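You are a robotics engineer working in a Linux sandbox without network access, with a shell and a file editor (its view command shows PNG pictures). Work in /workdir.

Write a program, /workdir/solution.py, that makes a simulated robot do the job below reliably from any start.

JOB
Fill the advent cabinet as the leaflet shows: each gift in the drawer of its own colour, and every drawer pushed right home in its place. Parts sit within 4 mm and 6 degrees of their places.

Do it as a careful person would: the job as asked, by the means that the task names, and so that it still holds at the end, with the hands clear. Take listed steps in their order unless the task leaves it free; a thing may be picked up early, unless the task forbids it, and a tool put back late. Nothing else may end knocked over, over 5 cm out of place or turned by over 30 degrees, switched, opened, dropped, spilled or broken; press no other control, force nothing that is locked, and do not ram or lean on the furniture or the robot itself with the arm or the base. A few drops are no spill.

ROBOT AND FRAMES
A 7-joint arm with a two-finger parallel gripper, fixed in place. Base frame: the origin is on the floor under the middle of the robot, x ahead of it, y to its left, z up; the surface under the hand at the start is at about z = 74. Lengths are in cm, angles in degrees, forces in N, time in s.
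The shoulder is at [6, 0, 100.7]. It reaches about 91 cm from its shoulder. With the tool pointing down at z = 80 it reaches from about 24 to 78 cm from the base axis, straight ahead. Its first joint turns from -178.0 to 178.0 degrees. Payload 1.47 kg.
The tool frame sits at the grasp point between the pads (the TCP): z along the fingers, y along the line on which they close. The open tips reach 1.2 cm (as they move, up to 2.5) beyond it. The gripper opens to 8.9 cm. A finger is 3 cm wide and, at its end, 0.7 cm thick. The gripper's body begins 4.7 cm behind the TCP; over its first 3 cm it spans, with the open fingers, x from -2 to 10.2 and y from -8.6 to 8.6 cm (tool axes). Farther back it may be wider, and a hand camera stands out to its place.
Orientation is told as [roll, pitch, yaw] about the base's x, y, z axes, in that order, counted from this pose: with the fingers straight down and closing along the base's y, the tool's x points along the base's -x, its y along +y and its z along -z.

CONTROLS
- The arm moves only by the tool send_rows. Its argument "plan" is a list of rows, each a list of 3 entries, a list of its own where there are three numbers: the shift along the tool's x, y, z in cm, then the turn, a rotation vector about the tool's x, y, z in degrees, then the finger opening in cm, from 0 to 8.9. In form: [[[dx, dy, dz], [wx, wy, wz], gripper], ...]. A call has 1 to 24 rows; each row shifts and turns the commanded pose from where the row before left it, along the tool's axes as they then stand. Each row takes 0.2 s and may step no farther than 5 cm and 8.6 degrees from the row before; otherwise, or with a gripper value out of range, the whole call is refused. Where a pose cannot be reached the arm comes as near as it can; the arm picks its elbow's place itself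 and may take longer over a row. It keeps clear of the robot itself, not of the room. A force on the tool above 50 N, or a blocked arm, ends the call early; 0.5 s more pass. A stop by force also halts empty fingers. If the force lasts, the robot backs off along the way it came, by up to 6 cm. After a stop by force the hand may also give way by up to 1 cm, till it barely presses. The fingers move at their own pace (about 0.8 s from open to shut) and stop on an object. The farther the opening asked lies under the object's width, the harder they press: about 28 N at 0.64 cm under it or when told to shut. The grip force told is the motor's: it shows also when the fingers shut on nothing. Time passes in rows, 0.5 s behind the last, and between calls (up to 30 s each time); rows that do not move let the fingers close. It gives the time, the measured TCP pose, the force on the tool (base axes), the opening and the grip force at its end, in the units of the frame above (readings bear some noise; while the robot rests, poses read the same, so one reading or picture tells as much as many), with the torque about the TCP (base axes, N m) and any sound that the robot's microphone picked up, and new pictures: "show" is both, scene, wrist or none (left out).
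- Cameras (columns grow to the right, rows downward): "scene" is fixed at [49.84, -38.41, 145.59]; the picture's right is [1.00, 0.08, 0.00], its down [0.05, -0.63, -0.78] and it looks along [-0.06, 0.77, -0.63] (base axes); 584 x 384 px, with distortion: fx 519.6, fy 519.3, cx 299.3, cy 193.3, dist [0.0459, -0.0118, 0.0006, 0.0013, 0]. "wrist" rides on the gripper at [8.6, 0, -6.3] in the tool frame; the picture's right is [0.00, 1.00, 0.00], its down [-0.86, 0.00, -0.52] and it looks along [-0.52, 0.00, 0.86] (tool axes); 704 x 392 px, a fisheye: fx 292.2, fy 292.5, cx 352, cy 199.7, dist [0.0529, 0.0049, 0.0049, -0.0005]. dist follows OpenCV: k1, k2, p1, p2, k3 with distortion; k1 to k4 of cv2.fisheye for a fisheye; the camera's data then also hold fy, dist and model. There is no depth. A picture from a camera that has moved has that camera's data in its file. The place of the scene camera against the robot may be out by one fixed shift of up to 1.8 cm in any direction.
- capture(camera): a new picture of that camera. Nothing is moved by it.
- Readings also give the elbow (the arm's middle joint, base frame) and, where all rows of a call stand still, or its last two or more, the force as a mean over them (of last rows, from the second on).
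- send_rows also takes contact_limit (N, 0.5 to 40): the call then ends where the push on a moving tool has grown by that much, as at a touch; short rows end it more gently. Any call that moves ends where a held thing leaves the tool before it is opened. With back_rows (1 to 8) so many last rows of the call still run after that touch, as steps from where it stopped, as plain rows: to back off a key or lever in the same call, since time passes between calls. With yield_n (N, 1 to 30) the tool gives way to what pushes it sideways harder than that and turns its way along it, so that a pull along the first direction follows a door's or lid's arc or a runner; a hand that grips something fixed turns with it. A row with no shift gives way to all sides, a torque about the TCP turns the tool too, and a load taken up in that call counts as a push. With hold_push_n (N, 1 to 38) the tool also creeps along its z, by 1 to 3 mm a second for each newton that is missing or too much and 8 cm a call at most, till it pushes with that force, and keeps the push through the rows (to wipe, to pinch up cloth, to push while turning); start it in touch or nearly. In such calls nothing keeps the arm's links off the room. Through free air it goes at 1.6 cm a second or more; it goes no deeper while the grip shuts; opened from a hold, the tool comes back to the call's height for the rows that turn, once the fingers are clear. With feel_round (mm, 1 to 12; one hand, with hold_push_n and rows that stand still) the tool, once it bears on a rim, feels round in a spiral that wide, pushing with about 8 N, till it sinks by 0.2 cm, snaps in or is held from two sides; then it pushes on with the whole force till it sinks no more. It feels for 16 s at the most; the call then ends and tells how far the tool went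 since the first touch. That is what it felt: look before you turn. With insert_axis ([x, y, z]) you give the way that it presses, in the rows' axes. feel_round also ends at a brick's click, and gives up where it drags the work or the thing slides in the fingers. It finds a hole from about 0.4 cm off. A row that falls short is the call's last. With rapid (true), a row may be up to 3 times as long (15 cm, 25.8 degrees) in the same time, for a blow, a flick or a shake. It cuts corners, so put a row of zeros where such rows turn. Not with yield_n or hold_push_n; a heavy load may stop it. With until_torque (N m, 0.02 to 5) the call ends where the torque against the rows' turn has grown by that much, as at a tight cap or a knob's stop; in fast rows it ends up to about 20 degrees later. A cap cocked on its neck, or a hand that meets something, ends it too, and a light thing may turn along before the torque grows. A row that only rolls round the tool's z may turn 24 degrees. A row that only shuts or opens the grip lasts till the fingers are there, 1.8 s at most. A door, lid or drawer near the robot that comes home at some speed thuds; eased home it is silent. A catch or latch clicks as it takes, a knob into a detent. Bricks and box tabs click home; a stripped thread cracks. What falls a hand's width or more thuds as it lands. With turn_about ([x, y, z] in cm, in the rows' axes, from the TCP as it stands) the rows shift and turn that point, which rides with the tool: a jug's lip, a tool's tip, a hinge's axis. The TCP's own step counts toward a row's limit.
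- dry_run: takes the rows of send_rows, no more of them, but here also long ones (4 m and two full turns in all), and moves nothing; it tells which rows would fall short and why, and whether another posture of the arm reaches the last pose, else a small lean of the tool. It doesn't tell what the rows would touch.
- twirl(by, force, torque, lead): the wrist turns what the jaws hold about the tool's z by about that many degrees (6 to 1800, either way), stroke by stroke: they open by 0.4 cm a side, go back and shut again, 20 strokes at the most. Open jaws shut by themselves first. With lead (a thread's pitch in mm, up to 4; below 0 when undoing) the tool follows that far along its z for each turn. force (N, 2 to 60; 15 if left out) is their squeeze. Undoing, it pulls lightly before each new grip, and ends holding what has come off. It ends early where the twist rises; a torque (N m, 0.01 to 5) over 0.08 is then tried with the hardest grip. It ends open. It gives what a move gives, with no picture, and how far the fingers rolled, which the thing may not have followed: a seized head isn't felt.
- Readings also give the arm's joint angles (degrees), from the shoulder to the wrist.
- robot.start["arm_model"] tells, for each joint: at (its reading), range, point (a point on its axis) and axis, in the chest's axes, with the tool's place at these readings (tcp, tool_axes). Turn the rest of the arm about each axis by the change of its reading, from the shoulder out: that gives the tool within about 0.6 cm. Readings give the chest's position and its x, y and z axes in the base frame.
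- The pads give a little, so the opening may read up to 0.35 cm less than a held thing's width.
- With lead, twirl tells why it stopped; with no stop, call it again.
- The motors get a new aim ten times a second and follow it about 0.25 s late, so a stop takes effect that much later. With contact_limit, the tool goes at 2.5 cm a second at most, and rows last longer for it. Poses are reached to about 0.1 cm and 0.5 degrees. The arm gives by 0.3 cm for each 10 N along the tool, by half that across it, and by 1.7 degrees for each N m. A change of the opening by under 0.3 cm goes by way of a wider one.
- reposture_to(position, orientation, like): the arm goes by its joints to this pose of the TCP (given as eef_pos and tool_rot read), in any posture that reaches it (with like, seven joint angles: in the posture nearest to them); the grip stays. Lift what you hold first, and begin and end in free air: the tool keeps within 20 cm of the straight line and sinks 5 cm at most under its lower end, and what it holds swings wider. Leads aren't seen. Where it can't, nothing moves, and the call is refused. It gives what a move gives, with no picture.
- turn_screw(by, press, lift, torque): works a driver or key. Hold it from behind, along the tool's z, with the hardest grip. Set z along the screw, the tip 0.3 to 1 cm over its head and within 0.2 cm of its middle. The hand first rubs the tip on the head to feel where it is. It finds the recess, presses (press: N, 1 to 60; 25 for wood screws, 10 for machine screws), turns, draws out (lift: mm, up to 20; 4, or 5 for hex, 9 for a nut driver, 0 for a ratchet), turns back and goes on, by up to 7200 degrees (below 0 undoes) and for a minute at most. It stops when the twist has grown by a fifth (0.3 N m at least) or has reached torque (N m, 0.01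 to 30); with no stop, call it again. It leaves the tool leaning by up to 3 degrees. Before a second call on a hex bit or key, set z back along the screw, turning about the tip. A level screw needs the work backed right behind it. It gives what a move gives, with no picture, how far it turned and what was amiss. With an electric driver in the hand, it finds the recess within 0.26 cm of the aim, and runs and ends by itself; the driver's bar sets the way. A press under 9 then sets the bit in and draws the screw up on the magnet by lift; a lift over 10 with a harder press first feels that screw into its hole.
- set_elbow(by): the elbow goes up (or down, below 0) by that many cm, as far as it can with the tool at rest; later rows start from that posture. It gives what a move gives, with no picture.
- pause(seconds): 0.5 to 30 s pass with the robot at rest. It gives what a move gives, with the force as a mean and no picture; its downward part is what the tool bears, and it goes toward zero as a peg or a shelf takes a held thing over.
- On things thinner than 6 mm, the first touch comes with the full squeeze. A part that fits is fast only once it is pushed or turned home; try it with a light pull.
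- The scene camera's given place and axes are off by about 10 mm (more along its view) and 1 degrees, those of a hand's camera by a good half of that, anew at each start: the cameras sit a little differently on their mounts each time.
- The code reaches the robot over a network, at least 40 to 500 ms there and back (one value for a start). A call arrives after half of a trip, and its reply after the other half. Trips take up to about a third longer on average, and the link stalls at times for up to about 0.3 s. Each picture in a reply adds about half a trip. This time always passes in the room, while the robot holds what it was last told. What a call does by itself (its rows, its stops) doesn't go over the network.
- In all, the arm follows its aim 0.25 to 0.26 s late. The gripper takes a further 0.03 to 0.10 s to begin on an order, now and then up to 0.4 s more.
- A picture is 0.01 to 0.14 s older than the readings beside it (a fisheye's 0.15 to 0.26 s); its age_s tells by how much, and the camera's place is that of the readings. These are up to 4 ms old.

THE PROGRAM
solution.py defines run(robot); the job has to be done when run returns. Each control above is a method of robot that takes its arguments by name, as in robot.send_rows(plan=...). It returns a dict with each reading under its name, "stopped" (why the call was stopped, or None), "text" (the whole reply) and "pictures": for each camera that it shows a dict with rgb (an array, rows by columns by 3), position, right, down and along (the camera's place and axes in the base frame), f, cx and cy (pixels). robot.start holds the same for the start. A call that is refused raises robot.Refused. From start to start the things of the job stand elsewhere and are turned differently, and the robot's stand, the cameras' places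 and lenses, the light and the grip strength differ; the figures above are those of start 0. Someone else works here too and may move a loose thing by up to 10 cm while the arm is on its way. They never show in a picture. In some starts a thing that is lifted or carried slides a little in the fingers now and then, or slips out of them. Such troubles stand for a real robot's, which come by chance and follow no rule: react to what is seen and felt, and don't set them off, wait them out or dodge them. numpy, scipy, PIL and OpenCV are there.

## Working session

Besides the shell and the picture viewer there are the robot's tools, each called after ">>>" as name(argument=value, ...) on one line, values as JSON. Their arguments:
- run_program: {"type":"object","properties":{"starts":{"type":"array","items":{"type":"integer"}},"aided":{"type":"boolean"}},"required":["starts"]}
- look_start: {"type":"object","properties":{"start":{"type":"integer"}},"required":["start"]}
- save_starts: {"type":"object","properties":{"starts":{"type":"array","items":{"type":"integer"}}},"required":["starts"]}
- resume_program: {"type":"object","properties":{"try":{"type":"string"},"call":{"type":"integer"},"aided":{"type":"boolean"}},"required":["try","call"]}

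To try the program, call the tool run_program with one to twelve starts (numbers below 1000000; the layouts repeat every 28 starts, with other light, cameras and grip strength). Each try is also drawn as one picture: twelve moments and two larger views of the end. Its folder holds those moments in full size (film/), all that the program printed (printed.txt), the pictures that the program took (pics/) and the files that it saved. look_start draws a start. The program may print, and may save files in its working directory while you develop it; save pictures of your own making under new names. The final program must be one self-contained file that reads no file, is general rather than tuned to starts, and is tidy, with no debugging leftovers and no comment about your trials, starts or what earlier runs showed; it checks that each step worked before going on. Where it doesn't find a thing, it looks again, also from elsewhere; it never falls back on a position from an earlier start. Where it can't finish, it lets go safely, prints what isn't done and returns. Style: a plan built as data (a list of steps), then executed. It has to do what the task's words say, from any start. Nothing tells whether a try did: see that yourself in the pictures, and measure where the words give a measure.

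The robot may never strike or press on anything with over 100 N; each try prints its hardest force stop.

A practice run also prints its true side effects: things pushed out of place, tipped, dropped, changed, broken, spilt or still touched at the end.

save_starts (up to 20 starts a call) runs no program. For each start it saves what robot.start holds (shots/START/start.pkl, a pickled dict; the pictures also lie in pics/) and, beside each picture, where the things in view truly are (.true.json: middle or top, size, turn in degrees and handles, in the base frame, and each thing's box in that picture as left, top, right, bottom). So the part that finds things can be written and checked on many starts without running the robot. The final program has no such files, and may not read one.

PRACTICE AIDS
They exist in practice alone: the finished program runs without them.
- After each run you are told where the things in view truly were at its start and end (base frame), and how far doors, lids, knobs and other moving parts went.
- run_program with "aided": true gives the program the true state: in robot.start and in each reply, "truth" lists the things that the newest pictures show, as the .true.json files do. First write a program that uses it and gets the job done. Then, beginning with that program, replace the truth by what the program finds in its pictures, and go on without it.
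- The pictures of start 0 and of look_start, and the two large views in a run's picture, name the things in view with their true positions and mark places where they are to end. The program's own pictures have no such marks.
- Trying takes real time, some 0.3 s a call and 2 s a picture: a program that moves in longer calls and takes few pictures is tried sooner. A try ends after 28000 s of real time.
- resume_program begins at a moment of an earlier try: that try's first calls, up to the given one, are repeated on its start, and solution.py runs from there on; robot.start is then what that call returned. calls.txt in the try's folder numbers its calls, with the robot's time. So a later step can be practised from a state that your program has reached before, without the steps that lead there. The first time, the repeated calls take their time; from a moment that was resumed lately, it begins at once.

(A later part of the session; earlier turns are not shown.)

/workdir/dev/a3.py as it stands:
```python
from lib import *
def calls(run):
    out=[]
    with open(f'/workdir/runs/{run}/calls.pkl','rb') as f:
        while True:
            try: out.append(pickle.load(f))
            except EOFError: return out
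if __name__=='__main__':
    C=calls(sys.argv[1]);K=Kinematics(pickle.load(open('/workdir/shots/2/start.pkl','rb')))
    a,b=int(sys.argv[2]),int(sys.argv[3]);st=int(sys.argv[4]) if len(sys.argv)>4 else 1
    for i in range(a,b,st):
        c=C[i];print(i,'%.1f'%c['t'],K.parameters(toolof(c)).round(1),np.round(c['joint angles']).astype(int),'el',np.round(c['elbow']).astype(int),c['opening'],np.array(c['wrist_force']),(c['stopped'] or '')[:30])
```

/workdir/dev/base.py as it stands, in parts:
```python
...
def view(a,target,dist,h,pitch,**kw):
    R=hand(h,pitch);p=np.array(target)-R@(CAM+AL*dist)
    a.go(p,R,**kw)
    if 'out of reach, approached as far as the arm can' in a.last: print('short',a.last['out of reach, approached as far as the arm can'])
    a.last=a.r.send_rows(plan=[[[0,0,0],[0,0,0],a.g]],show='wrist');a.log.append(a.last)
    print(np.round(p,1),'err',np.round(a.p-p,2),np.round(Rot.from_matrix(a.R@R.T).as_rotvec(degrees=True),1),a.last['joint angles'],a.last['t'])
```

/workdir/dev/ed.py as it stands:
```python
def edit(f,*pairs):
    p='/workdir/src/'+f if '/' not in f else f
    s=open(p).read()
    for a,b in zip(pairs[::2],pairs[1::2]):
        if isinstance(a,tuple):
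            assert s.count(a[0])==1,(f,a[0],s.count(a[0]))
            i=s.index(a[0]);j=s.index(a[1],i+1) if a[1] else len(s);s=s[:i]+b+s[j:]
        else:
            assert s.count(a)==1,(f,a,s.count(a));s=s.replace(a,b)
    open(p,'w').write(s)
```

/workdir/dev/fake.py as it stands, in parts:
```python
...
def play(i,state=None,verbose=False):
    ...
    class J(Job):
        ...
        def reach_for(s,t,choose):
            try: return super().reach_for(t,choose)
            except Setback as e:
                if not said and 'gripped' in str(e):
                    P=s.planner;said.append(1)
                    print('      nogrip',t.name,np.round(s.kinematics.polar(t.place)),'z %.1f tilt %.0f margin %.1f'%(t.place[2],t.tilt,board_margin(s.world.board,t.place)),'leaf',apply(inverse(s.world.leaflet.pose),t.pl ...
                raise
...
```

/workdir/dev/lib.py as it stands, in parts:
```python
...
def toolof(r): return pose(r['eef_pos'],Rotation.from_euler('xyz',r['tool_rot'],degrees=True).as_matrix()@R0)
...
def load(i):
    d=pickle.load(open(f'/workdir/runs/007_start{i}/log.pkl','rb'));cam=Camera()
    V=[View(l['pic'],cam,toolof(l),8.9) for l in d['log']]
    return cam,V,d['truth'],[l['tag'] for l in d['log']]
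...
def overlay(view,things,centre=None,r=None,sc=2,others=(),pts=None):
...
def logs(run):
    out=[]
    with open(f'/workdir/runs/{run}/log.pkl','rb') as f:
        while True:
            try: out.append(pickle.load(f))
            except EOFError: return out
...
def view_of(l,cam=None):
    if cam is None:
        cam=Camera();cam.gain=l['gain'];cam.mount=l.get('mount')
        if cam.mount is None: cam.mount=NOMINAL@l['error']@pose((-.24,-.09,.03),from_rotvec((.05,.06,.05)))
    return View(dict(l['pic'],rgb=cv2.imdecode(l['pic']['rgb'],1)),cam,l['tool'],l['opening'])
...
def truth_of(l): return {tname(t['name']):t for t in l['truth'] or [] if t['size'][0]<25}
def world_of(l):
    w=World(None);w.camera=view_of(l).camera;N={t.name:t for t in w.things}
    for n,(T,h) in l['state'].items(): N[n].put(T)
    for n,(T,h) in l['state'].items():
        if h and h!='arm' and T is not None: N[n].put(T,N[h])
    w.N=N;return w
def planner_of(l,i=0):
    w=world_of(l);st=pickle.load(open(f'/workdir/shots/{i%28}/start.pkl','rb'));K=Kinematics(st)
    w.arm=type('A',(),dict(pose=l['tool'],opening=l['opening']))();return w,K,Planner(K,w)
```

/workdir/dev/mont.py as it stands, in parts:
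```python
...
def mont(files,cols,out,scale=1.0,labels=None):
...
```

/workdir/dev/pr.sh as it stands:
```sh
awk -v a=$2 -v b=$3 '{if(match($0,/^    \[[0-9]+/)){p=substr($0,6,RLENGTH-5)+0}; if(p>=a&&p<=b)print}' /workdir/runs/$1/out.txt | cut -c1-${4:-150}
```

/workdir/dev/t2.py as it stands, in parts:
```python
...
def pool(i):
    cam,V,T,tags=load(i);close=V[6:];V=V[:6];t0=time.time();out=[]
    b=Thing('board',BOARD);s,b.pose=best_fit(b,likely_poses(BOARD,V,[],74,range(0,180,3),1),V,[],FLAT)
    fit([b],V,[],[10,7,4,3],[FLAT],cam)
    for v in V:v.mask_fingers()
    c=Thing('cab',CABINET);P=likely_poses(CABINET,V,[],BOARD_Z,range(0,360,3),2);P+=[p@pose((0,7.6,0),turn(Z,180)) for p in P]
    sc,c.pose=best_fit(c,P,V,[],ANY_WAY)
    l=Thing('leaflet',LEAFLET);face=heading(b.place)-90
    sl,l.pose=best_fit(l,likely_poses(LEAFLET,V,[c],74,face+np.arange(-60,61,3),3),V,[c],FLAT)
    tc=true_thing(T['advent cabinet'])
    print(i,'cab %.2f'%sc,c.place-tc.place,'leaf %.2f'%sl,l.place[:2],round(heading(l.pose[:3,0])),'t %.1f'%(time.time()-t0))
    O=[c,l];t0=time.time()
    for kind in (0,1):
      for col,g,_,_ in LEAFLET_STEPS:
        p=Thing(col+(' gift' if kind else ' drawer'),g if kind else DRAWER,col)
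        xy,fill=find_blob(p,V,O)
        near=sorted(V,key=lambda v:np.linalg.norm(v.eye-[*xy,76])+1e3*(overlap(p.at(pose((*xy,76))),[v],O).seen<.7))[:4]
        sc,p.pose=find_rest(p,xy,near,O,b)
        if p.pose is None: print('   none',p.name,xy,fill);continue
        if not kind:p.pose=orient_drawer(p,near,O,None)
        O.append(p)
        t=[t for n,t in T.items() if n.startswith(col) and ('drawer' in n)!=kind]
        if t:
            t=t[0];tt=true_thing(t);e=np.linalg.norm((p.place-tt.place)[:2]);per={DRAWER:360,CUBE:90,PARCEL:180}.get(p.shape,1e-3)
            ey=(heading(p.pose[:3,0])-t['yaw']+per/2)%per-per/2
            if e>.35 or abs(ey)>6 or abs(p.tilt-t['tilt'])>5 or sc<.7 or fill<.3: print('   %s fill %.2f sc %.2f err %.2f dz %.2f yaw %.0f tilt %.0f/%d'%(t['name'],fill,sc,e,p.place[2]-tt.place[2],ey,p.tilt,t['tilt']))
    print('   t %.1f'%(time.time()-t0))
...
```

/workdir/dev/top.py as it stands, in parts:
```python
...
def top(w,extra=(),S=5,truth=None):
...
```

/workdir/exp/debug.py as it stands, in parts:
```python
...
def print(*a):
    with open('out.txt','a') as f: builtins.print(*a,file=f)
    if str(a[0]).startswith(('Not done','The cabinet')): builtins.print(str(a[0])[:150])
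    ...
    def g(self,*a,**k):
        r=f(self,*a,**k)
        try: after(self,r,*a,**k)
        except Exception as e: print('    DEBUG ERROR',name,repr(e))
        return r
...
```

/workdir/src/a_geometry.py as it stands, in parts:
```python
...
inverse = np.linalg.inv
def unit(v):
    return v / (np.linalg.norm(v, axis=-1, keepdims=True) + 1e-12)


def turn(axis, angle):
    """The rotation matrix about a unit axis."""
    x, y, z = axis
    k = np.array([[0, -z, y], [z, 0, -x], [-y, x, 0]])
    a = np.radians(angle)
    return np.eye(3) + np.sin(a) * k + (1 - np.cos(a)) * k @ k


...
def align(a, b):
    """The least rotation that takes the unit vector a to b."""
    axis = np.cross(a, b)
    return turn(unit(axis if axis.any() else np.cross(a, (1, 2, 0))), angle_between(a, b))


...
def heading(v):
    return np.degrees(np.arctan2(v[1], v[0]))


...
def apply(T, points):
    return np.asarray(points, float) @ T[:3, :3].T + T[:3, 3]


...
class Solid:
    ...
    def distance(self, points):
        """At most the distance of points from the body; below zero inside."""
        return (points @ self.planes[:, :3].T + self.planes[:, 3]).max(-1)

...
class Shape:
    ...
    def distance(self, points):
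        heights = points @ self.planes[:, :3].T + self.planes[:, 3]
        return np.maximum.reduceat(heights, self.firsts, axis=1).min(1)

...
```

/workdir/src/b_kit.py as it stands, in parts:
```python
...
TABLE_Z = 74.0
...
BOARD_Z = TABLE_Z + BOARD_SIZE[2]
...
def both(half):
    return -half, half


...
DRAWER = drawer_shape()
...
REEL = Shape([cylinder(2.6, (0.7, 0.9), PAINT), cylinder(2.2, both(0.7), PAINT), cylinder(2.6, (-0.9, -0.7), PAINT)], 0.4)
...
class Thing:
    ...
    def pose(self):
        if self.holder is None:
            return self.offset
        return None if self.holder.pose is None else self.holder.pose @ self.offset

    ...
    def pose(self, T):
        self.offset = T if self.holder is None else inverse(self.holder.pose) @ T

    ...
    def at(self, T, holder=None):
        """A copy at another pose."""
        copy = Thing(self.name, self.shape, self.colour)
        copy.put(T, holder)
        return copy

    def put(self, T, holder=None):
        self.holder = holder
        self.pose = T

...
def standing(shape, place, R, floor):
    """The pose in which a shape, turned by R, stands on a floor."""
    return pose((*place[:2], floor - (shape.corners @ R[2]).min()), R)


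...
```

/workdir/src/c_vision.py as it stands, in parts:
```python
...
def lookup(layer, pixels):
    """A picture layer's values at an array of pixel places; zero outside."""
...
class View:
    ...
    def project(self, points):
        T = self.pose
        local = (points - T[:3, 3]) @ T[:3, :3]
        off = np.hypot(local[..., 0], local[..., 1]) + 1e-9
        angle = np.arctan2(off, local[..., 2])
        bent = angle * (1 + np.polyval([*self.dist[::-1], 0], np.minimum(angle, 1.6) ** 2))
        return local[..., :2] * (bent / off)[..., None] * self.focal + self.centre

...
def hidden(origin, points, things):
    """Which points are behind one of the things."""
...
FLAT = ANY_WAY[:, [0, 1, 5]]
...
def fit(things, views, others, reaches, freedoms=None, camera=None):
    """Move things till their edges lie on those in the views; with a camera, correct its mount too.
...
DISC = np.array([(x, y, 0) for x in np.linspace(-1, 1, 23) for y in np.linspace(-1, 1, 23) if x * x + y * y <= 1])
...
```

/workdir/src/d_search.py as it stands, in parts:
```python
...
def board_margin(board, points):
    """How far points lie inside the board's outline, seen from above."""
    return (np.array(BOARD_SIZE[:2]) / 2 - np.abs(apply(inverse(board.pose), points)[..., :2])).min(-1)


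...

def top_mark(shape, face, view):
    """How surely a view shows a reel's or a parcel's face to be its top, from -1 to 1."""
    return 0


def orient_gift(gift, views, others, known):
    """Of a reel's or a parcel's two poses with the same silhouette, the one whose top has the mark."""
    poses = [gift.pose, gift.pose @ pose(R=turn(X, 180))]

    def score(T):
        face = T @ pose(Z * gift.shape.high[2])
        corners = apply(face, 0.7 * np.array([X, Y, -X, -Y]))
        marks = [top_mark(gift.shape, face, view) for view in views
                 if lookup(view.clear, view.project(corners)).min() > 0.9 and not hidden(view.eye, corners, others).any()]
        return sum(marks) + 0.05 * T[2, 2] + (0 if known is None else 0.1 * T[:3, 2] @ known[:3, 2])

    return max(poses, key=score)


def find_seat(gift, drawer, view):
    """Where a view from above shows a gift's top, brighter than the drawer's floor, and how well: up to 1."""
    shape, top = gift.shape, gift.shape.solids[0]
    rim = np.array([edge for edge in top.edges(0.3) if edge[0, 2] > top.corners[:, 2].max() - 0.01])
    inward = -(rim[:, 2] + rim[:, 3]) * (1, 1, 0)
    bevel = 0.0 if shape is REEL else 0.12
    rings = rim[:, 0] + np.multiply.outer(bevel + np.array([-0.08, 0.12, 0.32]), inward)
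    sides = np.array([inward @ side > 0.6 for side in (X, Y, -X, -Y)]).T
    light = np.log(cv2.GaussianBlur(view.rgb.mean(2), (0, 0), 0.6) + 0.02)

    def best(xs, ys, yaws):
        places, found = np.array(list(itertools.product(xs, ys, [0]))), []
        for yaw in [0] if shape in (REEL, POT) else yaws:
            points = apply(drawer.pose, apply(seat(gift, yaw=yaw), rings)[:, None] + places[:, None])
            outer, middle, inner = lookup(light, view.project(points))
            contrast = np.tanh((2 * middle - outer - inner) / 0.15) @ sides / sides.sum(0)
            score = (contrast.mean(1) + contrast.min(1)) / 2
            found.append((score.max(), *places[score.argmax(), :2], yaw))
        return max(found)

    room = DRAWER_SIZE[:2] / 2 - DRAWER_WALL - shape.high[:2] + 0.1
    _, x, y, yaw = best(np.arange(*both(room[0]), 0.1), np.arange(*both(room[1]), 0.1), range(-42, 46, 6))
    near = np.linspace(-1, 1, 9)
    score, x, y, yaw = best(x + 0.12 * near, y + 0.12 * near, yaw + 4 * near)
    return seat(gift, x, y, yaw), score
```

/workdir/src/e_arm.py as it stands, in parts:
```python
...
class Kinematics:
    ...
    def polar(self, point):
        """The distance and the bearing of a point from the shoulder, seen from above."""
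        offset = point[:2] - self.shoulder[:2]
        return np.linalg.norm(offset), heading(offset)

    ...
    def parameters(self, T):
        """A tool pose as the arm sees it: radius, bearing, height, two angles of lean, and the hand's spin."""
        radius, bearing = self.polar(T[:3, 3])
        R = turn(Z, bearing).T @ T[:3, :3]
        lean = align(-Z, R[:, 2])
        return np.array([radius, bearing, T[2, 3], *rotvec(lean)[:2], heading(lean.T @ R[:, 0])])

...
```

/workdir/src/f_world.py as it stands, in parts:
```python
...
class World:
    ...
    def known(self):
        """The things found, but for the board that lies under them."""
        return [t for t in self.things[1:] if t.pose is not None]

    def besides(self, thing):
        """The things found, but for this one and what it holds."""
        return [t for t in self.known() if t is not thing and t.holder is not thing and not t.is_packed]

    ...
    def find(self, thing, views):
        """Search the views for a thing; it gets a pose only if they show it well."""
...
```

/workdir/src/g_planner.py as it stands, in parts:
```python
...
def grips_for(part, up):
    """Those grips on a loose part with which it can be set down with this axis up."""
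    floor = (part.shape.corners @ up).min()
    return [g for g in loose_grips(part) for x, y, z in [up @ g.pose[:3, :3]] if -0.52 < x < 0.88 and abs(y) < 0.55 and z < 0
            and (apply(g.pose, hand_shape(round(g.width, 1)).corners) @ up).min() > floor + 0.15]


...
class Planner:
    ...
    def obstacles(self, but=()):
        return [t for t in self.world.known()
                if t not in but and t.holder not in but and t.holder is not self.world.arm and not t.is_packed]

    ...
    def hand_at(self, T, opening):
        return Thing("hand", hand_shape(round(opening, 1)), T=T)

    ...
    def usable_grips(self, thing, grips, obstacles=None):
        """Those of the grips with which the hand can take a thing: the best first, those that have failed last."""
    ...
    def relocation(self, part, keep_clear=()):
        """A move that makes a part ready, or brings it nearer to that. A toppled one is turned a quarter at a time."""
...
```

View /tmp/v.png

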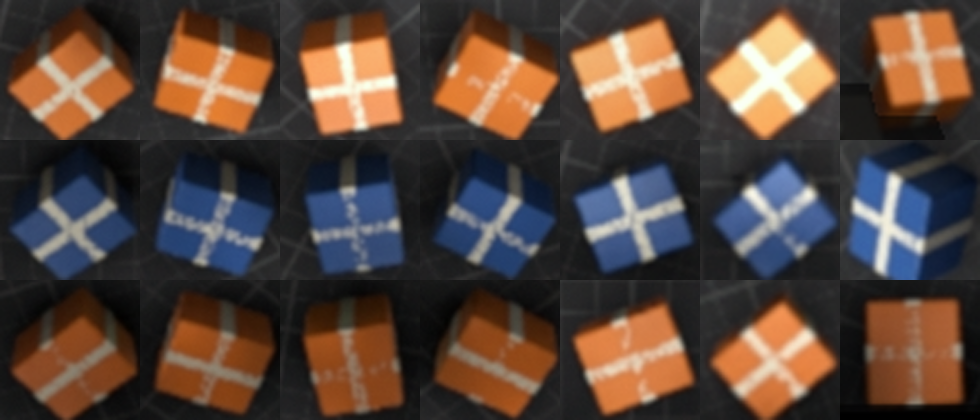

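```bash
cd /workdir/dev; python - <<'E'
from ed import edit
edit('d_search.py',('def top_mark(','def orient_gift('),'''def mark_measure(shape, face, view):
    if shape is REEL:
        ring = np.array([turn(Z, a) @ X for a in range(0, 360, 30)])
        middles = 0.3 * DISC[::7, None]
        dot, round_it = (lookup(view.rgb, view.project(apply(face, middles + r * ring))).mean(1) for r in (0.15, 0.7))
        return np.log((dot.min(1) + 0.03) / (round_it.min(1) + 0.03)).max()
    saturation = np.ascontiguousarray(view.hsv[..., 1])
    arm = np.dstack(np.meshgrid(np.linspace(-0.3, 0.3, 13), np.linspace(0.3, 0.8, 8), 0))
    ribbon = lookup(saturation, view.project(apply(face, [arm @ turn(Z, a) for a in range(0, 360, 90)]))).min(2)
    paper = np.median(lookup(saturation, view.project(apply(face, list(itertools.product(both(0.65), both(0.65), [0]))))))
    return (np.percentile(ribbon, 90) - ribbon.min()) / (paper - ribbon.min() + 0.05), paper


def top_mark(shape, face, view):
    return 0


''')
E
cat > t21.py <<'E'
from lib import *
out=[]
for d in sorted(glob.glob('/workdir/runs/0[12][1789]_start*')):
    run=d.split('/')[-1]
    if run[:3]=='011': continue
    L=logs(run)
    for k,l in enumerate(L[:-1]):
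        v=None
        for name in ('red gift','purple gift','blue gift','orange gift'):
            t=truth_of(l).get(name);T,h=l['state'][name]
            if t is None or T is None or h or np.linalg.norm(T[:3,3]-t['centre'])>.4: continue
            eye=(l['tool']@l['mount'])[:3,3];dist=np.linalg.norm(eye-T[:3,3])
            if dist>30: continue
            v=v or view_of(l);w=world_of(l);g=w.N[name]
            fit([g],[v],w.besides(g),[6,4,3],[FLAT])
            for R in (np.eye(3),turn(X,180)):
                face=g.pose@pose(R=R)@pose(Z*.9);c=face[:3,2]@unit(eye-face[:3,3]);cs=apply(face,.7*np.array([X,Y,-X,-Y]))
                if c<.25 or lookup(v.clear,v.project(cs)).min()<.9 or hidden(eye,cs,w.besides(g)).any(): continue
                out.append((run,k,name,t.get('tilt') or 0,dist,c,mark_measure(g.shape,face,v)))
pickle.dump(out,open('/tmp/mk.pkl','wb'))
E
OMP_NUM_THREADS=1 timeout 550 python t21.py; python - <<'E'
import pickle,numpy as np
O=pickle.load(open('/tmp/mk.pkl','rb'));np.set_printoptions(precision=2,suppress=True,linewidth=200)
R=[o for o in O if o[2] in('red gift','purple gift')];P=[o for o in O if o not in R]
f=lambda o:(o[0][:3]+o[0][9:],o[1],o[2][:3],round(o[4]),round(float(o[5]),2),np.round(o[6],2).tolist())
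print('reel up',len([o for o in R if o[3]<45]),[f(o) for o in sorted([o for o in R if o[3]<45],key=lambda o:o[6])[:8]])
print('reel down',np.sort([o[6] for o in R if o[3]>135]));print('reel side',[f(o) for o in R if 45<o[3]<135])
U=[o for o in P if o[3]<45 and o[5]>.6];print('parcel up',len(U),[f(o) for o in sorted(U,key=lambda o:-o[6][0])[:10]])
print('parcel down',np.sort([o[6][0] for o in P if o[3]>135]));print('parcel side',[f(o) for o in P if 45<o[3]<135])
E
```

```text
reel up 134 [('01917', 41, 'pur', 20, 0.77, 0.4399999976158142), ('01924', 13, 'pur', 21, 0.83, 0.4699999988079071), ('01819', 10, 'red', 18, 0.87, 0.5799999833106995), ('01927', 9, 'red', 23, 0.79, 0.6000000238418579), ('0173', 7, 'red', 19, 0.87, 0.6399999856948853), ('01819', 9, 'red', 20, 1.0, 0.6499999761581421), ('01927', 12, 'red', 18, 0.87, 0.6499999761581421), ('01926', 73, 'pur', 18, 0.87, 0.6600000262260437)]
reel down [-0.01  0.    0.01  0.01  0.01  0.01  0.05]
reel side [('01813', 16, 'red', 20, 0.34, 0.12999999523162842), ('01913', 11, 'red', 18, 0.44, -0.019999999552965164), ('01913', 12, 'red', 17, 0.77, 0.009999999776482582), ('02136', 25, 'red', 21, 0.31, 0.05000000074505806)]
parcel up 589 [('01927', 31, 'ora', 26, 0.65, [0.1899999976158142, 0.8299999833106995]), ('01824', 47, 'ora', 29, 0.63, [0.1899999976158142, 0.7799999713897705]), ('01818', 14, 'ora', 28, 0.63, [0.18000000715255737, 0.7400000095367432]), ('01918', 16, 'ora', 28, 0.62, [0.18000000715255737, 0.7400000095367432]), ('01914', 19, 'ora', 28, 0.63, [0.17000000178813934, 0.7099999785423279]), ('01819', 16, 'ora', 24, 0.66, [0.17000000178813934, 0.47999998927116394]), ('01914', 8, 'ora', 25, 0.63, [0.17000000178813934, 0.7400000095367432]), ('01910', 35, 'ora', 27, 0.65, [0.17000000178813934, 0.6600000262260437]), ('01917',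 83, 'ora', 23, 0.63, [0.17000000178813934, 0.800000011920929]), ('01917', 25, 'ora', 27, 0.73, [0.1599999964237213, 0.7799999713897705])]
parcel down [0.03 0.05 0.06 0.07 0.08 0.12 0.12 0.13 0.17 0.19 0.19 0.23 0.25 0.28 0.28 0.31 0.31 0.31 0.33 0.36 0.39 0.52 0.54 0.57 0.61 0.64 0.64 0.73 0.76 0.91]
parcel side [('01912', 13, 'ora', 21, 0.42, [0.25, 0.8500000238418579]), ('01912', 38, 'ora', 20, 0.54, [0.5600000023841858, 0.8600000143051147]), ('01912', 39, 'ora', 20, 0.42, [0.4099999964237213, 0.8299999833106995]), ('01912', 69, 'ora', 29, 0.77, [0.25999999046325684, 0.8500000238418579]), ('01912', 70, 'ora', 17, 0.46, [0.3400000035762787, 0.8199999928474426]), ('01912', 71, 'ora', 20, 0.3, [0.3499999940395355, 0.75]), ('02133', 9, 'ora', 20, 0.35, [0.8199999928474426, 0.800000011920929]), ('02136', 8, 'blu', 21, 0.31, [0.30000001192092896, 0.5199999809265137]), ('02136', 17, 'ora', 21, 0.31, [0.4399999976158142, 0.7300000190734863])]
```

```bash
cd /workdir/dev; python - <<'E'
import pickle,numpy as np
O=pickle.load(open('/tmp/mk.pkl','rb'));np.set_printoptions(precision=2,suppress=True,linewidth=200)
P=[o for o in O if o[2] in('blue gift','orange gift')]
for dm in (22,25):
  for a,b in ((.25,.4),(.4,.5),(.5,.6),(.6,.7),(.7,.8),(.8,1)):
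    u=np.sort([o[6][0] for o in P if o[3]<45 and a<o[5]<=b and o[4]<dm]);d=np.sort([o[6][0] for o in P if o[3]>135 and a<o[5]<=b and o[4]<dm]);print(dm,a,b,len(u),u[-4:],d)
print(np.sort([o[6][1] for o in P])[:10])
E
```

```text
22 0.25 0.4 2 [0.27 0.41] []
22 0.4 0.5 0 [] []
22 0.5 0.6 4 [0.04 0.04 0.04 0.12] []
22 0.6 0.7 8 [0.06 0.1  0.12 0.13] []
22 0.7 0.8 28 [0.07 0.08 0.09 0.14] [0.31]
22 0.8 1 208 [0.07 0.07 0.07 0.09] [0.05 0.06 0.12 0.17 0.19 0.23 0.25 0.31 0.36 0.39 0.52 0.57 0.61 0.64 0.64 0.73 0.91]
25 0.25 0.4 2 [0.27 0.41] []
25 0.4 0.5 6 [0.23 0.28 0.29 0.3 ] []
25 0.5 0.6 10 [0.09 0.12 0.13 0.18] []
25 0.6 0.7 42 [0.16 0.16 0.17 0.17] [0.03]
25 0.7 0.8 81 [0.11 0.11 0.12 0.14] [0.07 0.12 0.31]
25 0.8 1 284 [0.09 0.09 0.09 0.1 ] [0.05 0.06 0.08 0.12 0.17 0.19 0.23 0.25 0.28 0.31 0.36 0.39 0.52 0.54 0.57 0.61 0.64 0.64 0.73 0.91]
[0.34 0.38 0.38 0.39 0.39 0.39 0.39 0.4  0.4  0.4 ]
```

```bash
cd /workdir/dev; python - <<'E'
from ed import edit
edit('d_search.py',('def mark_measure(','def find_seat('),'''def top_mark(shape, face, view):
    """1 if a view shows a face to be a gift's top, -1 if it shows the underside, 0 if it can't tell.

    A reel has a white dot on its top; on a parcel's underside the ribbon is patchy.
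    """
    def sample(layer, points):
        return lookup(np.ascontiguousarray(layer), view.project(apply(face, points)))

    sight = apply(inverse(face), view.eye)
    if np.linalg.norm(sight) > 25 or unit(sight)[2] < (0.4 if shape is REEL else 0.8):
        return 0
    if shape is REEL:
        ring = np.array([turn(Z, a) @ X for a in range(0, 360, 30)])
        dot, flange = (sample(view.rgb, 0.3 * DISC[::7, None] + r * ring).mean(1).min(1) + 0.03 for r in (0.15, 0.7))
        return 1 if (dot / flange).max() > 1.3 else -1
    arm = np.dstack(np.meshgrid(np.linspace(-0.3, 0.3, 13), np.linspace(0.3, 0.8, 8), 0))
    ribbon = sample(view.hsv[..., 1], [arm @ turn(Z, a) for a in range(0, 360, 90)]).min(2)
    paper = np.median(sample(view.hsv[..., 1], list(itertools.product(both(0.65), both(0.65), [0]))))
    return -1 if np.percentile(ribbon, 90) - ribbon.min() > 0.16 * (paper - ribbon.min() + 0.05) else 0


def orient_gift(gift, views, others, known):
    """Of a reel's or a parcel's two poses with the same silhouette, the one that has its top right."""
    def score(T):
        face = T @ pose(Z * gift.shape.high[2])
        corners = apply(face, 0.8 * np.array([X, Y, -X, -Y]))
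        marks = [top_mark(gift.shape, face, view) for view in views
                 if lookup(view.clear, view.project(corners)).min() > 0.9 and not hidden(view.eye, corners, others).any()]
        return sum(marks) + 0.05 * T[2, 2] + (0 if known is None else 0.1 * T[:3, 2] @ known[:3, 2])

    return max((gift.pose, gift.pose @ pose(R=turn(X, 180))), key=score)


''')
E
cat > t22.py <<'E'
from lib import *
from top import top
l=logs('021_start30')[7];w,K,P=planner_of(l,2);ims=[top(w,S=4)]
for name in ('blue gift','orange gift','red gift'):
    g=w.N[name];b=g.pose
    if g.tilt<45: g.put(g.pose@pose(R=turn(X,180)))
    t0=time.process_time();m=P.relocation(g)
    print(name,np.round(K.polar(g.place)),m and (m.target[:3,3],g.at(m.target).tilt),'%.0fs'%(time.process_time()-t0),[ (len(grips_for(g,s)),len(list(P.usable_grips(g,grips_for(g,s))))) for s in (Y,X,-Y,-X,-Z)]);g.put(b)
cv2.imwrite('/tmp/v.png',np.hstack(ims))
E
OMP_NUM_THREADS=1 timeout 500 python -u t22.py; cut -c1-150 ../runs/021_start30/out.txt | tail -12;  cut -c1-150 ../runs/021_start36/out.txt | tail -8
```

```text
blue gift [44. 48.] None 12s [(4, 0), (4, 1), (4, 0), (4, 2), (64, 38)]
orange gift [48. 46.] None 10s [(4, 2), (4, 0), (4, 0), (4, 0), (64, 9)]
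red gift [44. 70.] None 17s [(4, 0), (4, 1), (4, 0), (4, 1), (192, 143)]
    [7 c30] set down [49.19 25.96 75.81]
  setback blue the blue gift can't be gripped as it lies
    [10 c38] find yellow drawer [60.23 25.57 76.63] tilt 14 [0.83 0.36 0.01 2.  ]
    [10 c43] picked yellow drawer op 4.8 of 4.80 [ 60.  25.  81.   9.  -4. -23.]
    [10 c46] t170 row 12: touch  F [ 0.1 -0.5 -0.6] q  feel_down
    [10 c48] set down [28.29 38.17 76.7 ]
  setback orange the orange gift can't be gripped as it lies
    [11 c55] reposture
    [12 c61] picked yellow drawer op 4.8 of 4.80 [ 44.  60.  81.  10. -12.  40.]
    [12 c63] t238 row 12: touch  F [-0.8  0.9  0.8] q  feel_down
    [12 c65] set down [41.13 34.48 76.7 ]
  setback red the red gift can't be gripped as it lies
    [24 c94] picked red gift op 2.58 of 2.63 [ 39.   9.  79.  30.  -4. -97.]
    [24 c99] set down [40.05 23.72 76.21]
    [24 c102] reposture
    [25 c103] find red gift [40.01 23.95 76.21] tilt 90 [0.91 0.   0.   1.  ]
    [25 c108] picked red gift op 2.57 of 2.63 [ 43.  32.  79.  51.  31. 121.]
    [25 c109] t322 row 11: the held thing left the tool [('heard', 'thud')] F [-1.4  1.5 -0.2] q [  14.   31.    2.   93.   33.  102. -122.] travel
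  setback red the red gift slipped out of the fingers
    [26 c114] find red gift [40.59 22.95 75.8 ] tilt 0 [0.8 0.  0.  1. ]
```

```bash
cd /workdir/dev; python - <<'E'
from ed import edit
edit('a_geometry.py',"axis if axis.any() else","axis if np.linalg.norm(axis) > 1e-6 else")
E
cat > t22.py <<'E'
from lib import *
from top import top
for i in eval(sys.argv[1]):
  l=logs(f'019_start{i}')[7];w,K,P=planner_of(l,i)
  for name in ('red gift','green gift'):
    g=w.N[name];b=g.pose;out=[];g.put(standing(g.shape,g.place,turn(Z,heading(b[:3,0]))@turn(X,180),BOARD_Z if board_margin(w.board,g.place)>0 else TABLE_Z))
    for step in range(4):
        t0=time.process_time();m=P.relocation(g)
        if m is None: out.append('none');break
        g.put(m.target);out.append('tilt %.0f r%.0f %.0fs'%(g.tilt,K.polar(g.place)[0],time.process_time()-t0))
        if g.tilt<1: break
    print(i,name,out,flush=True);g.put(b)
E
export OMP_NUM_THREADS=1; (timeout 560 python -u t22.py '[10,12,13,14]' & timeout 560 python -u t22.py '[18,25,26,27]'; wait)
```

```text
18 red gift ['tilt 180 r48 1s', 'tilt 180 r48 1s', 'tilt 90 r48 0s', 'tilt 0 r48 0s']
18 green gift ['tilt 180 r48 1s', 'tilt 90 r48 0s', 'tilt 0 r48 0s']
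25 red gift ['tilt 90 r41 4s', 'tilt 0 r46 0s']
10 red gift ['tilt 90 r38 9s', 'tilt 0 r47 0s']
25 green gift ['tilt 90 r41 3s', 'tilt 0 r44 0s']
10 green gift ['tilt 90 r38 9s', 'tilt 0 r47 0s']
26 red gift ['tilt 180 r59 28s', 'tilt 180 r59 0s', 'tilt 90 r37 6s', 'tilt 0 r46 0s']
12 red gift ['tilt 180 r51 16s', 'tilt 180 r51 1s', 'tilt 180 r51 6s', 'tilt 180 r51 6s']
12 green gift ['none']
13 red gift ['tilt 90 r50 1s', 'tilt 0 r50 0s']
13 green gift ['none']
26 green gift ['tilt 180 r47 4s', 'tilt 180 r47 0s', 'tilt 90 r39 5s', 'tilt 0 r46 0s']
27 red gift ['tilt 180 r57 1s', 'tilt 180 r57 1s', 'tilt 90 r47 2s', 'tilt 0 r51 0s']
14 red gift ['tilt 180 r55 7s', 'tilt 180 r55 0s', 'tilt 90 r38 4s', 'tilt 0 r47 0s']
27 green gift ['tilt 90 r48 2s', 'tilt 0 r51 0s']
14 green gift ['tilt 180 r47 0s', 'tilt 90 r38 5s', 'tilt 0 r47 0s']
```

```bash
cd /workdir/dev; for a in "26 14 17" "17 50 52" "18 77 79" "10 68 68" "13 31 31" "27 9 9" "16 78 78" "18 98 98" "24 59 59" "10 8 9" "16 48 49" "14 52 53"; do set -- $a; echo "== $1"; bash pr.sh 019_start$1 $2 $3 210 | grep -v -E "cab |seat |home "; done
```

```text
== 26
put the green gift into its drawer
    [14 c72] reposture
    [15 c73] find green gift [29.28 15.9  75.2 ] tilt 90 [ 0.87 -0.21  0.    1.  ]
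  the fingers didn't close squarely on the green gift
put the green gift into its drawer
    [17 c84] find green gift [29.34 15.95 75.2 ] tilt 90 [ 0.9  -0.38  0.    1.  ]
    [17 c87] reposture
  the fingers didn't close squarely on the green gift
put the green gift into its drawer
== 17
    [50 c309] picked pink drawer op 4.82 of 4.80 [51. 30. 81. -0. -0. 14.]
    [50 c311] t793 row 7: touch  F [ 1.2  0.1 -0.6] q  feel_down
  the pink drawer touched down too early
    [51 c313] load pink drawer 1.07 0.0 [0.07 0.04 3.06]
    [51 c315] t802 row 12: touch  F [ 0.6 -0.1  0.4] q  feel_down
    [51 c317] set down [43.15 30.33 76.7 ]
put the pink gift into its drawer
  the fingers didn't close squarely on the pink gift
put the pink gift into its drawer
== 18
    [77 c429] load pink drawer 0.27 0.0 [2.34 0.07 3.19]
    [77 c433] cell True [-0.13 -2.05 -1.3 ] q [ 68.  26.  14. 115. -62.  25.  87.]
push the pink drawer home
    [77 c439] t1010 row 10: touch  F [ 0.6 -0.6  0. ] q  push_home
put the teal gift into its drawer
  the fingers didn't close squarely on the teal drawer
    [79 c453] reposture
put the teal gift into its drawer
== 10
    [68 c402] t940 row 14: touch  F [-0.3 -0.6 -1. ] q  feel_down
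  the fingers met something on their way to the orange gift
== 13
    [31 c193] find yellow gift [43.37 48.87 75.43] tilt 26 [ 0.96 -0.45  0.07  2.  ]
  the fingers met something on their way to the yellow gift
put the yellow gift into its drawer
== 27
    [9 c38] t126 row 13: touch  F [0.4 0.5 0.8] q  feel_down
  the fingers met something on their way to the red drawer
    [9 c42] reposture
put the red gift into its drawer
== 16
put the purple gift into its drawer
    [78 c500] t1288  [('out of reach', 'row 16 (row 16: joint 7 at its end (1 is at the shoulder); short by 0.6 cm and 1')] F [0.2 0.1 0.2] q [  74.   80.   94.   44.   90.  -84. -175.] travel
  the arm was stopped on its way
    [78 c504] reposture
put the purple gift into its drawer
== 18
put the purple gift into its drawer
    [98 c566] t1293  [('out of reach', 'row 15 (row 15: joint 7 at its end (1 is at the shoulder); short by 1.3 cm and 4')] F [-0.3  0.4 -0.3] q [  58.   57.   53.   36.  131.  -79. -177.] travel
  the arm was stopped on its way
    [98 c570] reposture
put the purple gift into its drawer
== 24
put the teal gift into its drawer
    [59 c366] t872  [('out of reach', 'row 14 (row 14: joint 7 at its end (1 is at the shoulder); short by 0.5 cm and 2')] F [-0.2 -0.9  0.1] q [  55.   76.   82.   53.   96.  -86. -176.] travel
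  the arm was stopped on its way
    [59 c370] reposture
put the teal gift into its drawer
== 10
    [8 c37] picked red gift op 2.53 of 2.60 [46. 82. 79.  0.  0. 69.]
    [9 c40] load red gift 0.04 0.0 [-0.01  0.09  2.83]
centre the red gift
  the red drawer can't be gripped as it lies
centre the red gift
== 16
    [48 c306] picked pink drawer op 5.58 of 5.60 [ 38.  45.  81.  -0.  -0. -90.]
    [48 c310] set down [39.9  34.69 76.7 ]
    [49 c313] find pink gift [52.47 35.78 75.2 ] tilt 90 [ 0.87 -0.45  0.    1.  ]
  the pink gift can't be gripped as it lies
put the pink gift into its drawer
== 14
    [52 c281] load pink drawer 0.02 0.0 [2.45 0.05 2.87]
    [53 c284] NOT FOUND teal drawer 1
  the teal drawer is no longer where it was
```

```bash
cd /workdir/dev; python a3.py 019_start16 495 506; echo; python a3.py 019_start18 562 572; echo; python a3.py 019_start24 362 372; python - <<'E'
from a3 import *
for run,i in (('019_start16',500),('019_start18',566),('019_start24',366)): print([calls(run)[j]['by'] for j in (i-2,i-1,i)])
E
```

```text
495 1271.5 [ 47.1  66.7  81.9 -11.3 -27.7 -21.6] [ 79  18   6 129 114 -22 -81] el [  8  14 127] 2.12 [ 1.3 -0.7  0.6] 
496 1273.9 [ 49.5  65.4  81.8 -10.5 -28.2 -20.3] [ 73  21   9 123 117 -23 -87] el [  9  15 126] 2.12 [0.2 0.6 0. ] 
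497 1276.9 [ 50.1  65.3  81.9 -10.4 -28.3 -20.2] [ 72  22  10 121 117 -23 -89] el [ 10  15 126] 2.12 [ 0.3 -0.8  0. ] stopped in row 10: the force o
498 1278.7 [ 43.5  68.5  81.9 -12.2 -27.5 -24. ] [ 86  13   4 138 105 -22 -66] el [  6  12 128] 2.12 [-0.6 -0.5  0. ] 
499 1279.8 [ 43.6  68.5  81.9 -12.3 -27.5 -24. ] [ 85  13   4 138 105 -22 -66] el [  7  12 128] 2.12 [-0.4 -0.1 -0.1] 
500 1287.8 [ 63.   94.2  87.1   2.6 -16.6  19.6] [  74   80   94   44   90  -84 -175] el [  9  29 106] 2.12 [0.2 0.1 0.2] 
501 1291.8 [ 43.5  68.6  81.8 -12.  -27.5 -23.9] [ 16  57  82 139  77 -71 -64] el [ 28  12 116] 2.12 [ 1.2  0.8 -0.2] 
502 1296.1 [ 42.2  68.8  99.   -0.1 -24.9  -0.3] [  -1   56  113  123  108  -77 -117] el [ 29   4 119] 2.12 [-0.3 -1.  -0.4] 
503 1297.9 [ 42.2  68.8  99.   -0.1 -24.9  -0.3] [  -1   56  113  123  108  -77 -117] el [ 29   4 119] 8.86 [ 0.9 -0.1 -0.3] 
504 1301.8 [ 42.2  68.8  99.1  -0.1 -24.8   0. ] [ 68 -27   1 148   1  34  -1] el [  3  -8 129] 8.86 [ 0.6 -1.   0. ] 
505 1302.8 [ 42.3  68.8  99.   -0.1 -24.8  -0. ] [ 67 -26   1 148   1  34  -1] el [  3  -8 129] 8.86 [ 0.3 -0.2  0.1] 

562 1276.5 [ 54.4  70.5  81.9 -12.3 -27.2 -24. ] [ 67  32  22 108 118 -33 -92] el [ 12  19 123] 2.14 [-0.8 -0.8  0.3] 
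563 1279.5 [ 54.9  70.1  81.9 -11.9 -27.6 -23.6] [ 66  32  22 107 117 -32 -92] el [ 12  19 123] 2.14 [-1.  -0.6  0.1] stopped in row 12: the force o
564 1280.8 [ 48.6  73.4  81.9 -13.5 -26.9 -27. ] [ 75  22  18 124 111 -29 -75] el [  9  16 126] 2.14 [-0.8  0.8  0.2] 
565 1281.6 [ 48.6  73.4  81.9 -13.5 -26.9 -27.1] [ 75  22  18 124 111 -29 -75] el [  9  16 126] 2.14 [-0.4  0.7 -0.1] 
566 1292.9 [ 61.7  71.   98.9  -0.8 -20.7  12.7] [  58   57   53   36  131  -79 -177] el [ 16  24 114] 2.14 [-0.3  0.4 -0.3] 
567 1296.5 [ 48.6  74.   82.  -13.6 -26.5 -27.8] [ 60  25  36 125 104 -36 -70] el [ 12  16 125] 2.14 [-0.1 -0.4  0.8] 
568 1300.6 [ 42.6  73.7  99.1   0.2 -25.1   0.5] [  -7   32  108  118  129  -56 -133] el [ 21   3 126] 2.14 [-0.2  0.1  0. ] 
569 1302.2 [ 42.6  73.7  99.1   0.2 -25.1   0.5] [  -7   32  108  118  129  -56 -133] el [ 21   3 126] 8.87 [ 0.3 -0.4  0.8] 
570 1308.3 [ 42.7  73.7  99.1   0.1 -25.    0.5] [ 72 -26   2 147   2  34  -2] el [  3  -8 130] 8.87 [-0.7  0.4  0. ] 
571 1309.1 [ 42.7  73.7  99.1   0.2 -24.9   0.4] [ 72 -26   2 147   2  34  -2] el [  3  -8 130] 8.87 [-0.1 -0.9  0.6] 

362 862.1 [ 57.4  64.7  81.9 -10.  -28.1 -20. ] [  65   35   14   98  131  -30 -110] el [ 13  19 122] 2.13 [ 0.1 -0.3  0.6] 
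363 864.5 [ 57.8  64.5  81.8  -9.9 -28.  -19.8] [  65   36   14   97  131  -30 -111] el [ 14  19 121] 2.13 [ 0.3 -1.2  0. ] stopped in row 9: the force on
364 865.9 [ 51.4  67.1  81.8 -11.6 -27.8 -22.4] [ 78  25   5 116 124 -24 -94] el [  9  17 125] 2.13 [-0.4 -0.4  0.4] 
365 866.6 [ 51.4  67.2  81.8 -11.6 -27.8 -22.4] [ 78  25   5 116 124 -24 -94] el [  9  17 125] 2.13 [-0.1  0.1 -0.3] 
366 871.8 [ 59.8  76.   85.6  -4.8 -10.7  27.2] [  55   76   82   53   96  -86 -176] el [ 18  26 107] 2.13 [-0.2 -0.9  0.1] 
367 875.2 [ 51.5  67.2  82.  -11.9 -28.2 -22.2] [ 23  58  75 120  79 -67 -77] el [ 28  15 115] 2.13 [ 0.4 -0.7  0.4] 
368 878.6 [ 45.5  67.1  99.    0.1 -25.1  -0. ] [   2   53  107  115  109  -74 -122] el [ 28   6 120] 2.13 [ 0.6 -0.2  0.9] 
369 880.1 [ 45.5  67.1  98.9   0.2 -25.    0. ] [   2   53  107  115  109  -74 -122] el [ 28   6 120] 8.87 [-0.6 -0.4 -0.1] 
370 883.7 [ 45.5  67.1  99.    0.2 -24.9  -0. ] [ 65 -20   2 142   1  33  -1] el [  4  -4 130] 8.87 [0.8 1.2 0.1] 
371 884.4 [ 45.5  67.1  99.    0.1 -24.9   0. ] [ 65 -20   2 142   1  33  -1] el [  4  -4 130] 8.87 [ 0.  -0.4  1.1] 
[['<module>', 'run', 'run', 'push_home', 'move', 'follow', 'send'], ['run', 'push_home', 'see_drawers', 'look', 'picture', 'rest', 'send'], ['make_ready', 'relocate', 'reach_for', 'travel', 'move', 'follow', 'send']]
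[['<module>', 'run', 'run', 'push_home', 'move', 'follow', 'send'], ['run', 'push_home', 'see_drawers', 'look', 'picture', 'rest', 'send'], ['make_ready', 'relocate', 'reach_for', 'travel', 'move', 'follow', 'send']]
[['<module>', 'run', 'run', 'push_home', 'move', 'follow', 'send'], ['run', 'push_home', 'see_drawers', 'look', 'picture', 'rest', 'send'], ['make_ready', 'relocate', 'reach_for', 'travel', 'move', 'follow', 'send']]
```

```bash
cd /workdir/dev; cat > t23.py <<'E'
"""failed picks: run:pic:name"""
from a3 import *
ims=[]
for a in sys.argv[1:]:
    run,k,name=a.split(':');k=int(k);name=name.replace('_',' ');L=logs(run);C=calls(run);l=L[k];w,K,P=planner_of(l,int(run.split('start')[1]))
    v=view_of(l);g=w.N[name];t=truth_of(l).get(name);prior=g.pose;w.find(g,[view_of(x) for x in L[k-1:k+1]] if L[k-1]['tag']==l['tag'] else [v])
    print(a,'truth',t and (t['centre'],t['yaw'],t.get('tilt')),'model',apply(g.pose,-Y*.9*(g.shape is DRAWER)),'yaw %.0f tilt %.0f'%(heading(g.pose[:3,0]),g.tilt),'margin %.1f'%board_margin(w.board,g.place))
    for c in C:
        if l['t']<c['t']<L[k+1]['t'] and 'pick' in c['by'] and 'travel' not in c['by']:
            T=toolof(c);tt=truth_of(c).get(name);print('   ',c['by'][c['by'].index('pick')+1],K.parameters(T).round(1),'op',c['opening'],'rel',apply(inverse(T),g.place),tt and (tt['centre'],tt['yaw'],tt.get('tilt')),[k[:12] for k in c if k.startswith('out of')],np.round(c['joint angles']).astype(int)[2:])
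    ims.append(cv2.resize(overlay(v,[g],g.place,100,2,w.besides(g)),(380,380)))
mont(ims,3,'/tmp/v.png')
E
python t23.py 019_start26:15:green_gift 019_start17:52:pink_gift 019_start18:79:teal_drawer 019_start10:68:orange_gift 019_start13:31:yellow_gift 019_start27:9:red_drawer 2>&1 | cut -c1-230
```

```text
019_start26:15:green_gift truth ([29.3, 15.9, 75.2], 51.0, 90) model [29.28 15.9  75.2 ] yaw -37 tilt 90 margin -2.6
    feel_down [ 28.3  34.1  77.5  14.    4.9 -70.6] op 2.9 rel [0.44 0.   2.3 ] ([29.3, 15.9, 75.2], 51.0, 90) [] [  2 161  24  34  43]
    set_grip [ 28.2  34.   77.5  14.5   4.7 -70.5] op 1.8 rel [0.45 0.   2.3 ] ([29.3, 15.9, 75.2], -134.0, 90) [] [  2 161  25  35  42]
    set_grip [ 28.2  34.   77.5  14.5   4.7 -70.5] op 2.86 rel [0.45 0.   2.3 ] ([29.3, 15.9, 75.2], 54.0, 90) [] [  2 161  25  35  42]
    move [ 28.6  32.3  84.4  13.8   5.3 -68.8] op 2.86 rel [1.29 0.07 9.13] ([29.3, 15.9, 75.2], 54.0, 90) [] [  2 157  18  50  48]
019_start17:52:pink_gift truth ([48.8, 59.4, 74.9], 133.0, 0) model [48.78 59.4  74.9 ] yaw 42 tilt 0 margin -2.0
019_start18:79:teal_drawer truth ([2.5, 66.2, 76.7], 133.0, 0) model [ 2.54 66.17 76.7 ] yaw 133 tilt 0 margin 8.0
    move [ 65.7  93.6  85.7   0.1  -0.3 -50.5] op 6.5 rel [-0.02  0.03  9.01] ([2.5, 66.2, 76.7], 133.0, 0) [] [ 29  73 -22  66  62]
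    feel_down [ 65.7  93.8  78.5   0.1   0.2 -50.8] op 6.44 rel [0.2  0.16 1.83] ([8.1, 59.1, 76.7], 160.0, 0) [] [ 27  75 -24  59  63]
    settle [ 65.7  93.5  78.7  -0.4   0.2 -50.9] op 6.44 rel [-0.08 -0.07  1.96] ([8.1, 59.1, 76.7], 160.0, 0) [] [ 26  75 -24  59  64]
    set_grip [ 65.6  93.5  78.8  -0.4  -0.  -50.9] op 0.0 rel [-0.06 -0.1   2.05] ([8.1, 59.1, 76.7], 160.0, 0) [] [ 26  75 -24  59  64]
    set_grip [ 65.6  93.5  78.7  -0.4   0.  -50.9] op 6.43 rel [-0.04 -0.11  2.04] ([8.1, 59.1, 76.7], 160.0, 0) [] [ 26  75 -24  59  64]
    move [ 65.7  93.6  85.8   0.1  -0.  -50.5] op 6.43 rel [-0.06  0.02  9.14] ([8.1, 59.1, 76.7], 160.0, 0) [] [ 28  72 -22  67  62]
019_start10:68:orange_gift truth ([41.7, 32.9, 75.8], 136.0, 0) model [41.63 32.86 75.81] yaw 136 tilt 0 margin 13.1
    move [ 48.4  42.6  85.5  -0.4  -0.  -87.2] op 3.13 rel [-0.1  -0.03  9.73] ([41.7, 32.9, 75.8], 136.0, 0) [] [ -3 123   0  46  87]
    feel_down [ 48.4  42.8  79.6   0.1   0.3 -86.8] op 3.13 rel [ 0.08 -0.05  3.83] ([41.7, 32.9, 75.8], 136.0, 0) [] [  0 125   0  38  87]
    move [ 48.3  42.5  85.5   0.3  -0.1 -86.5] op 3.13 rel [-0.07 -0.14  9.7 ] ([41.7, 32.9, 75.8], 136.0, 0) [] [  0 123   0  46  86]
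019_start13:31:yellow_gift truth ([43.3, 48.9, 75.4], -154.0, 29) model [43.37 48.87 75.43] yaw -3 tilt 26 margin -1.2
    feel_down [ 61.4  52.7  78.  -12.   -8.9 -54.1] op 4.19 rel [-0.5  -0.03  2.53] ([43.3, 48.9, 75.4], -154.0, 29) [] [ -3 101 -19  36  72]
    move [ 60.8  53.4  84.6 -12.4  -8.7 -54.2] op 4.19 rel [-1.29 -0.09  9.16] ([43.3, 48.9, 75.4], -154.0, 29) [] [ -2 101 -18  43  70]
019_start27:9:red_drawer truth ([27.5, 61.4, 76.7], 103.0, 0) model [27.44 61.37 76.7 ] yaw 103 tilt 0 margin 12.5
    feel_down [ 64.3  71.9  80.9 -25.4 -15.9 -59. ] op 6.48 rel [-1.56  0.1   3.99] ([27.9, 66.5, 76.7], 89.0, 0) [] [ 15  95 -54  46 103]
    move [ 63.3  73.2  85.8 -26.2 -14.6 -59.9] op 6.48 rel [-2.5  -0.11  9.12] ([27.9, 66.5, 76.7], 89.0, 0) [] [ 17  96 -50  52  99]
```

View /tmp/v.png

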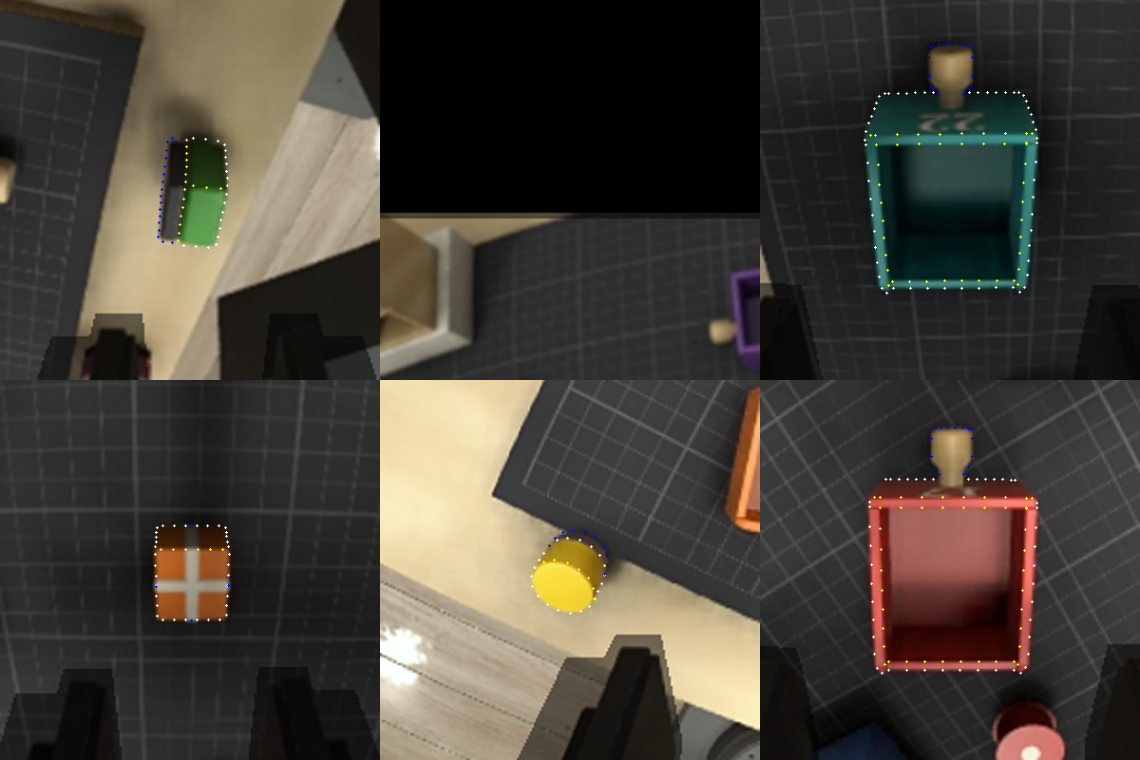

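```bash
cd /workdir/dev; python - <<'E'
from a3 import *
C=calls('019_start10');L=logs('019_start10');w,K,P=planner_of(L[68],10);T=toolof(C[402]);h=P.hand_at(T,3.1)
for t in P.obstacles():
    d=min(t.shape.distance(apply(inverse(t.pose)@T,h.shape.points)).min(),h.shape.distance(apply(inverse(T)@t.pose,t.shape.points)).min())
    if d<2:
        p=apply(inverse(T)@t.pose,t.shape.points);print(t.name,'%.2f'%d,p[h.shape.distance(p).argmin()])
print(C[402]['wrist_force'],C[402]['ft_torque'])
C=calls('019_start13');print([(c['wrist_force'],c['stopped']) for c in C[193:197] if 'feel_down' in c['by']])
for run in ('019_start17','018_start15','018_start22'):
    C=calls(run);L=logs(run)
    for i,c in enumerate(C[:-1]):
        if c['by'][-4:-2]==['pick','set_grip'] and C[i+1]['by'][-4:-2]==['pick','set_grip']: print(run,i,'pic',max(k for k,l in enumerate(L) if l['t']<c['t']),c['opening'])
E
```

```text
cabinet 1.85 [ 4.97 -8.05 -7.25]
red drawer 0.51 [-0.39 -6.51 -4.48]
green drawer 1.48 [ 3.68 -6.39 -4.23]
orange gift 0.45 [ 0.34 -1.17  2.91]
[-0.3, -0.6, -1.0] [0.0, 0.02, 0.02]
[([0.3, -0.1, 0.4], None)]
019_start17 326 pic 53 0.02
018_start15 341 pic 54 0.02
018_start22 323 pic 58 0.03
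```

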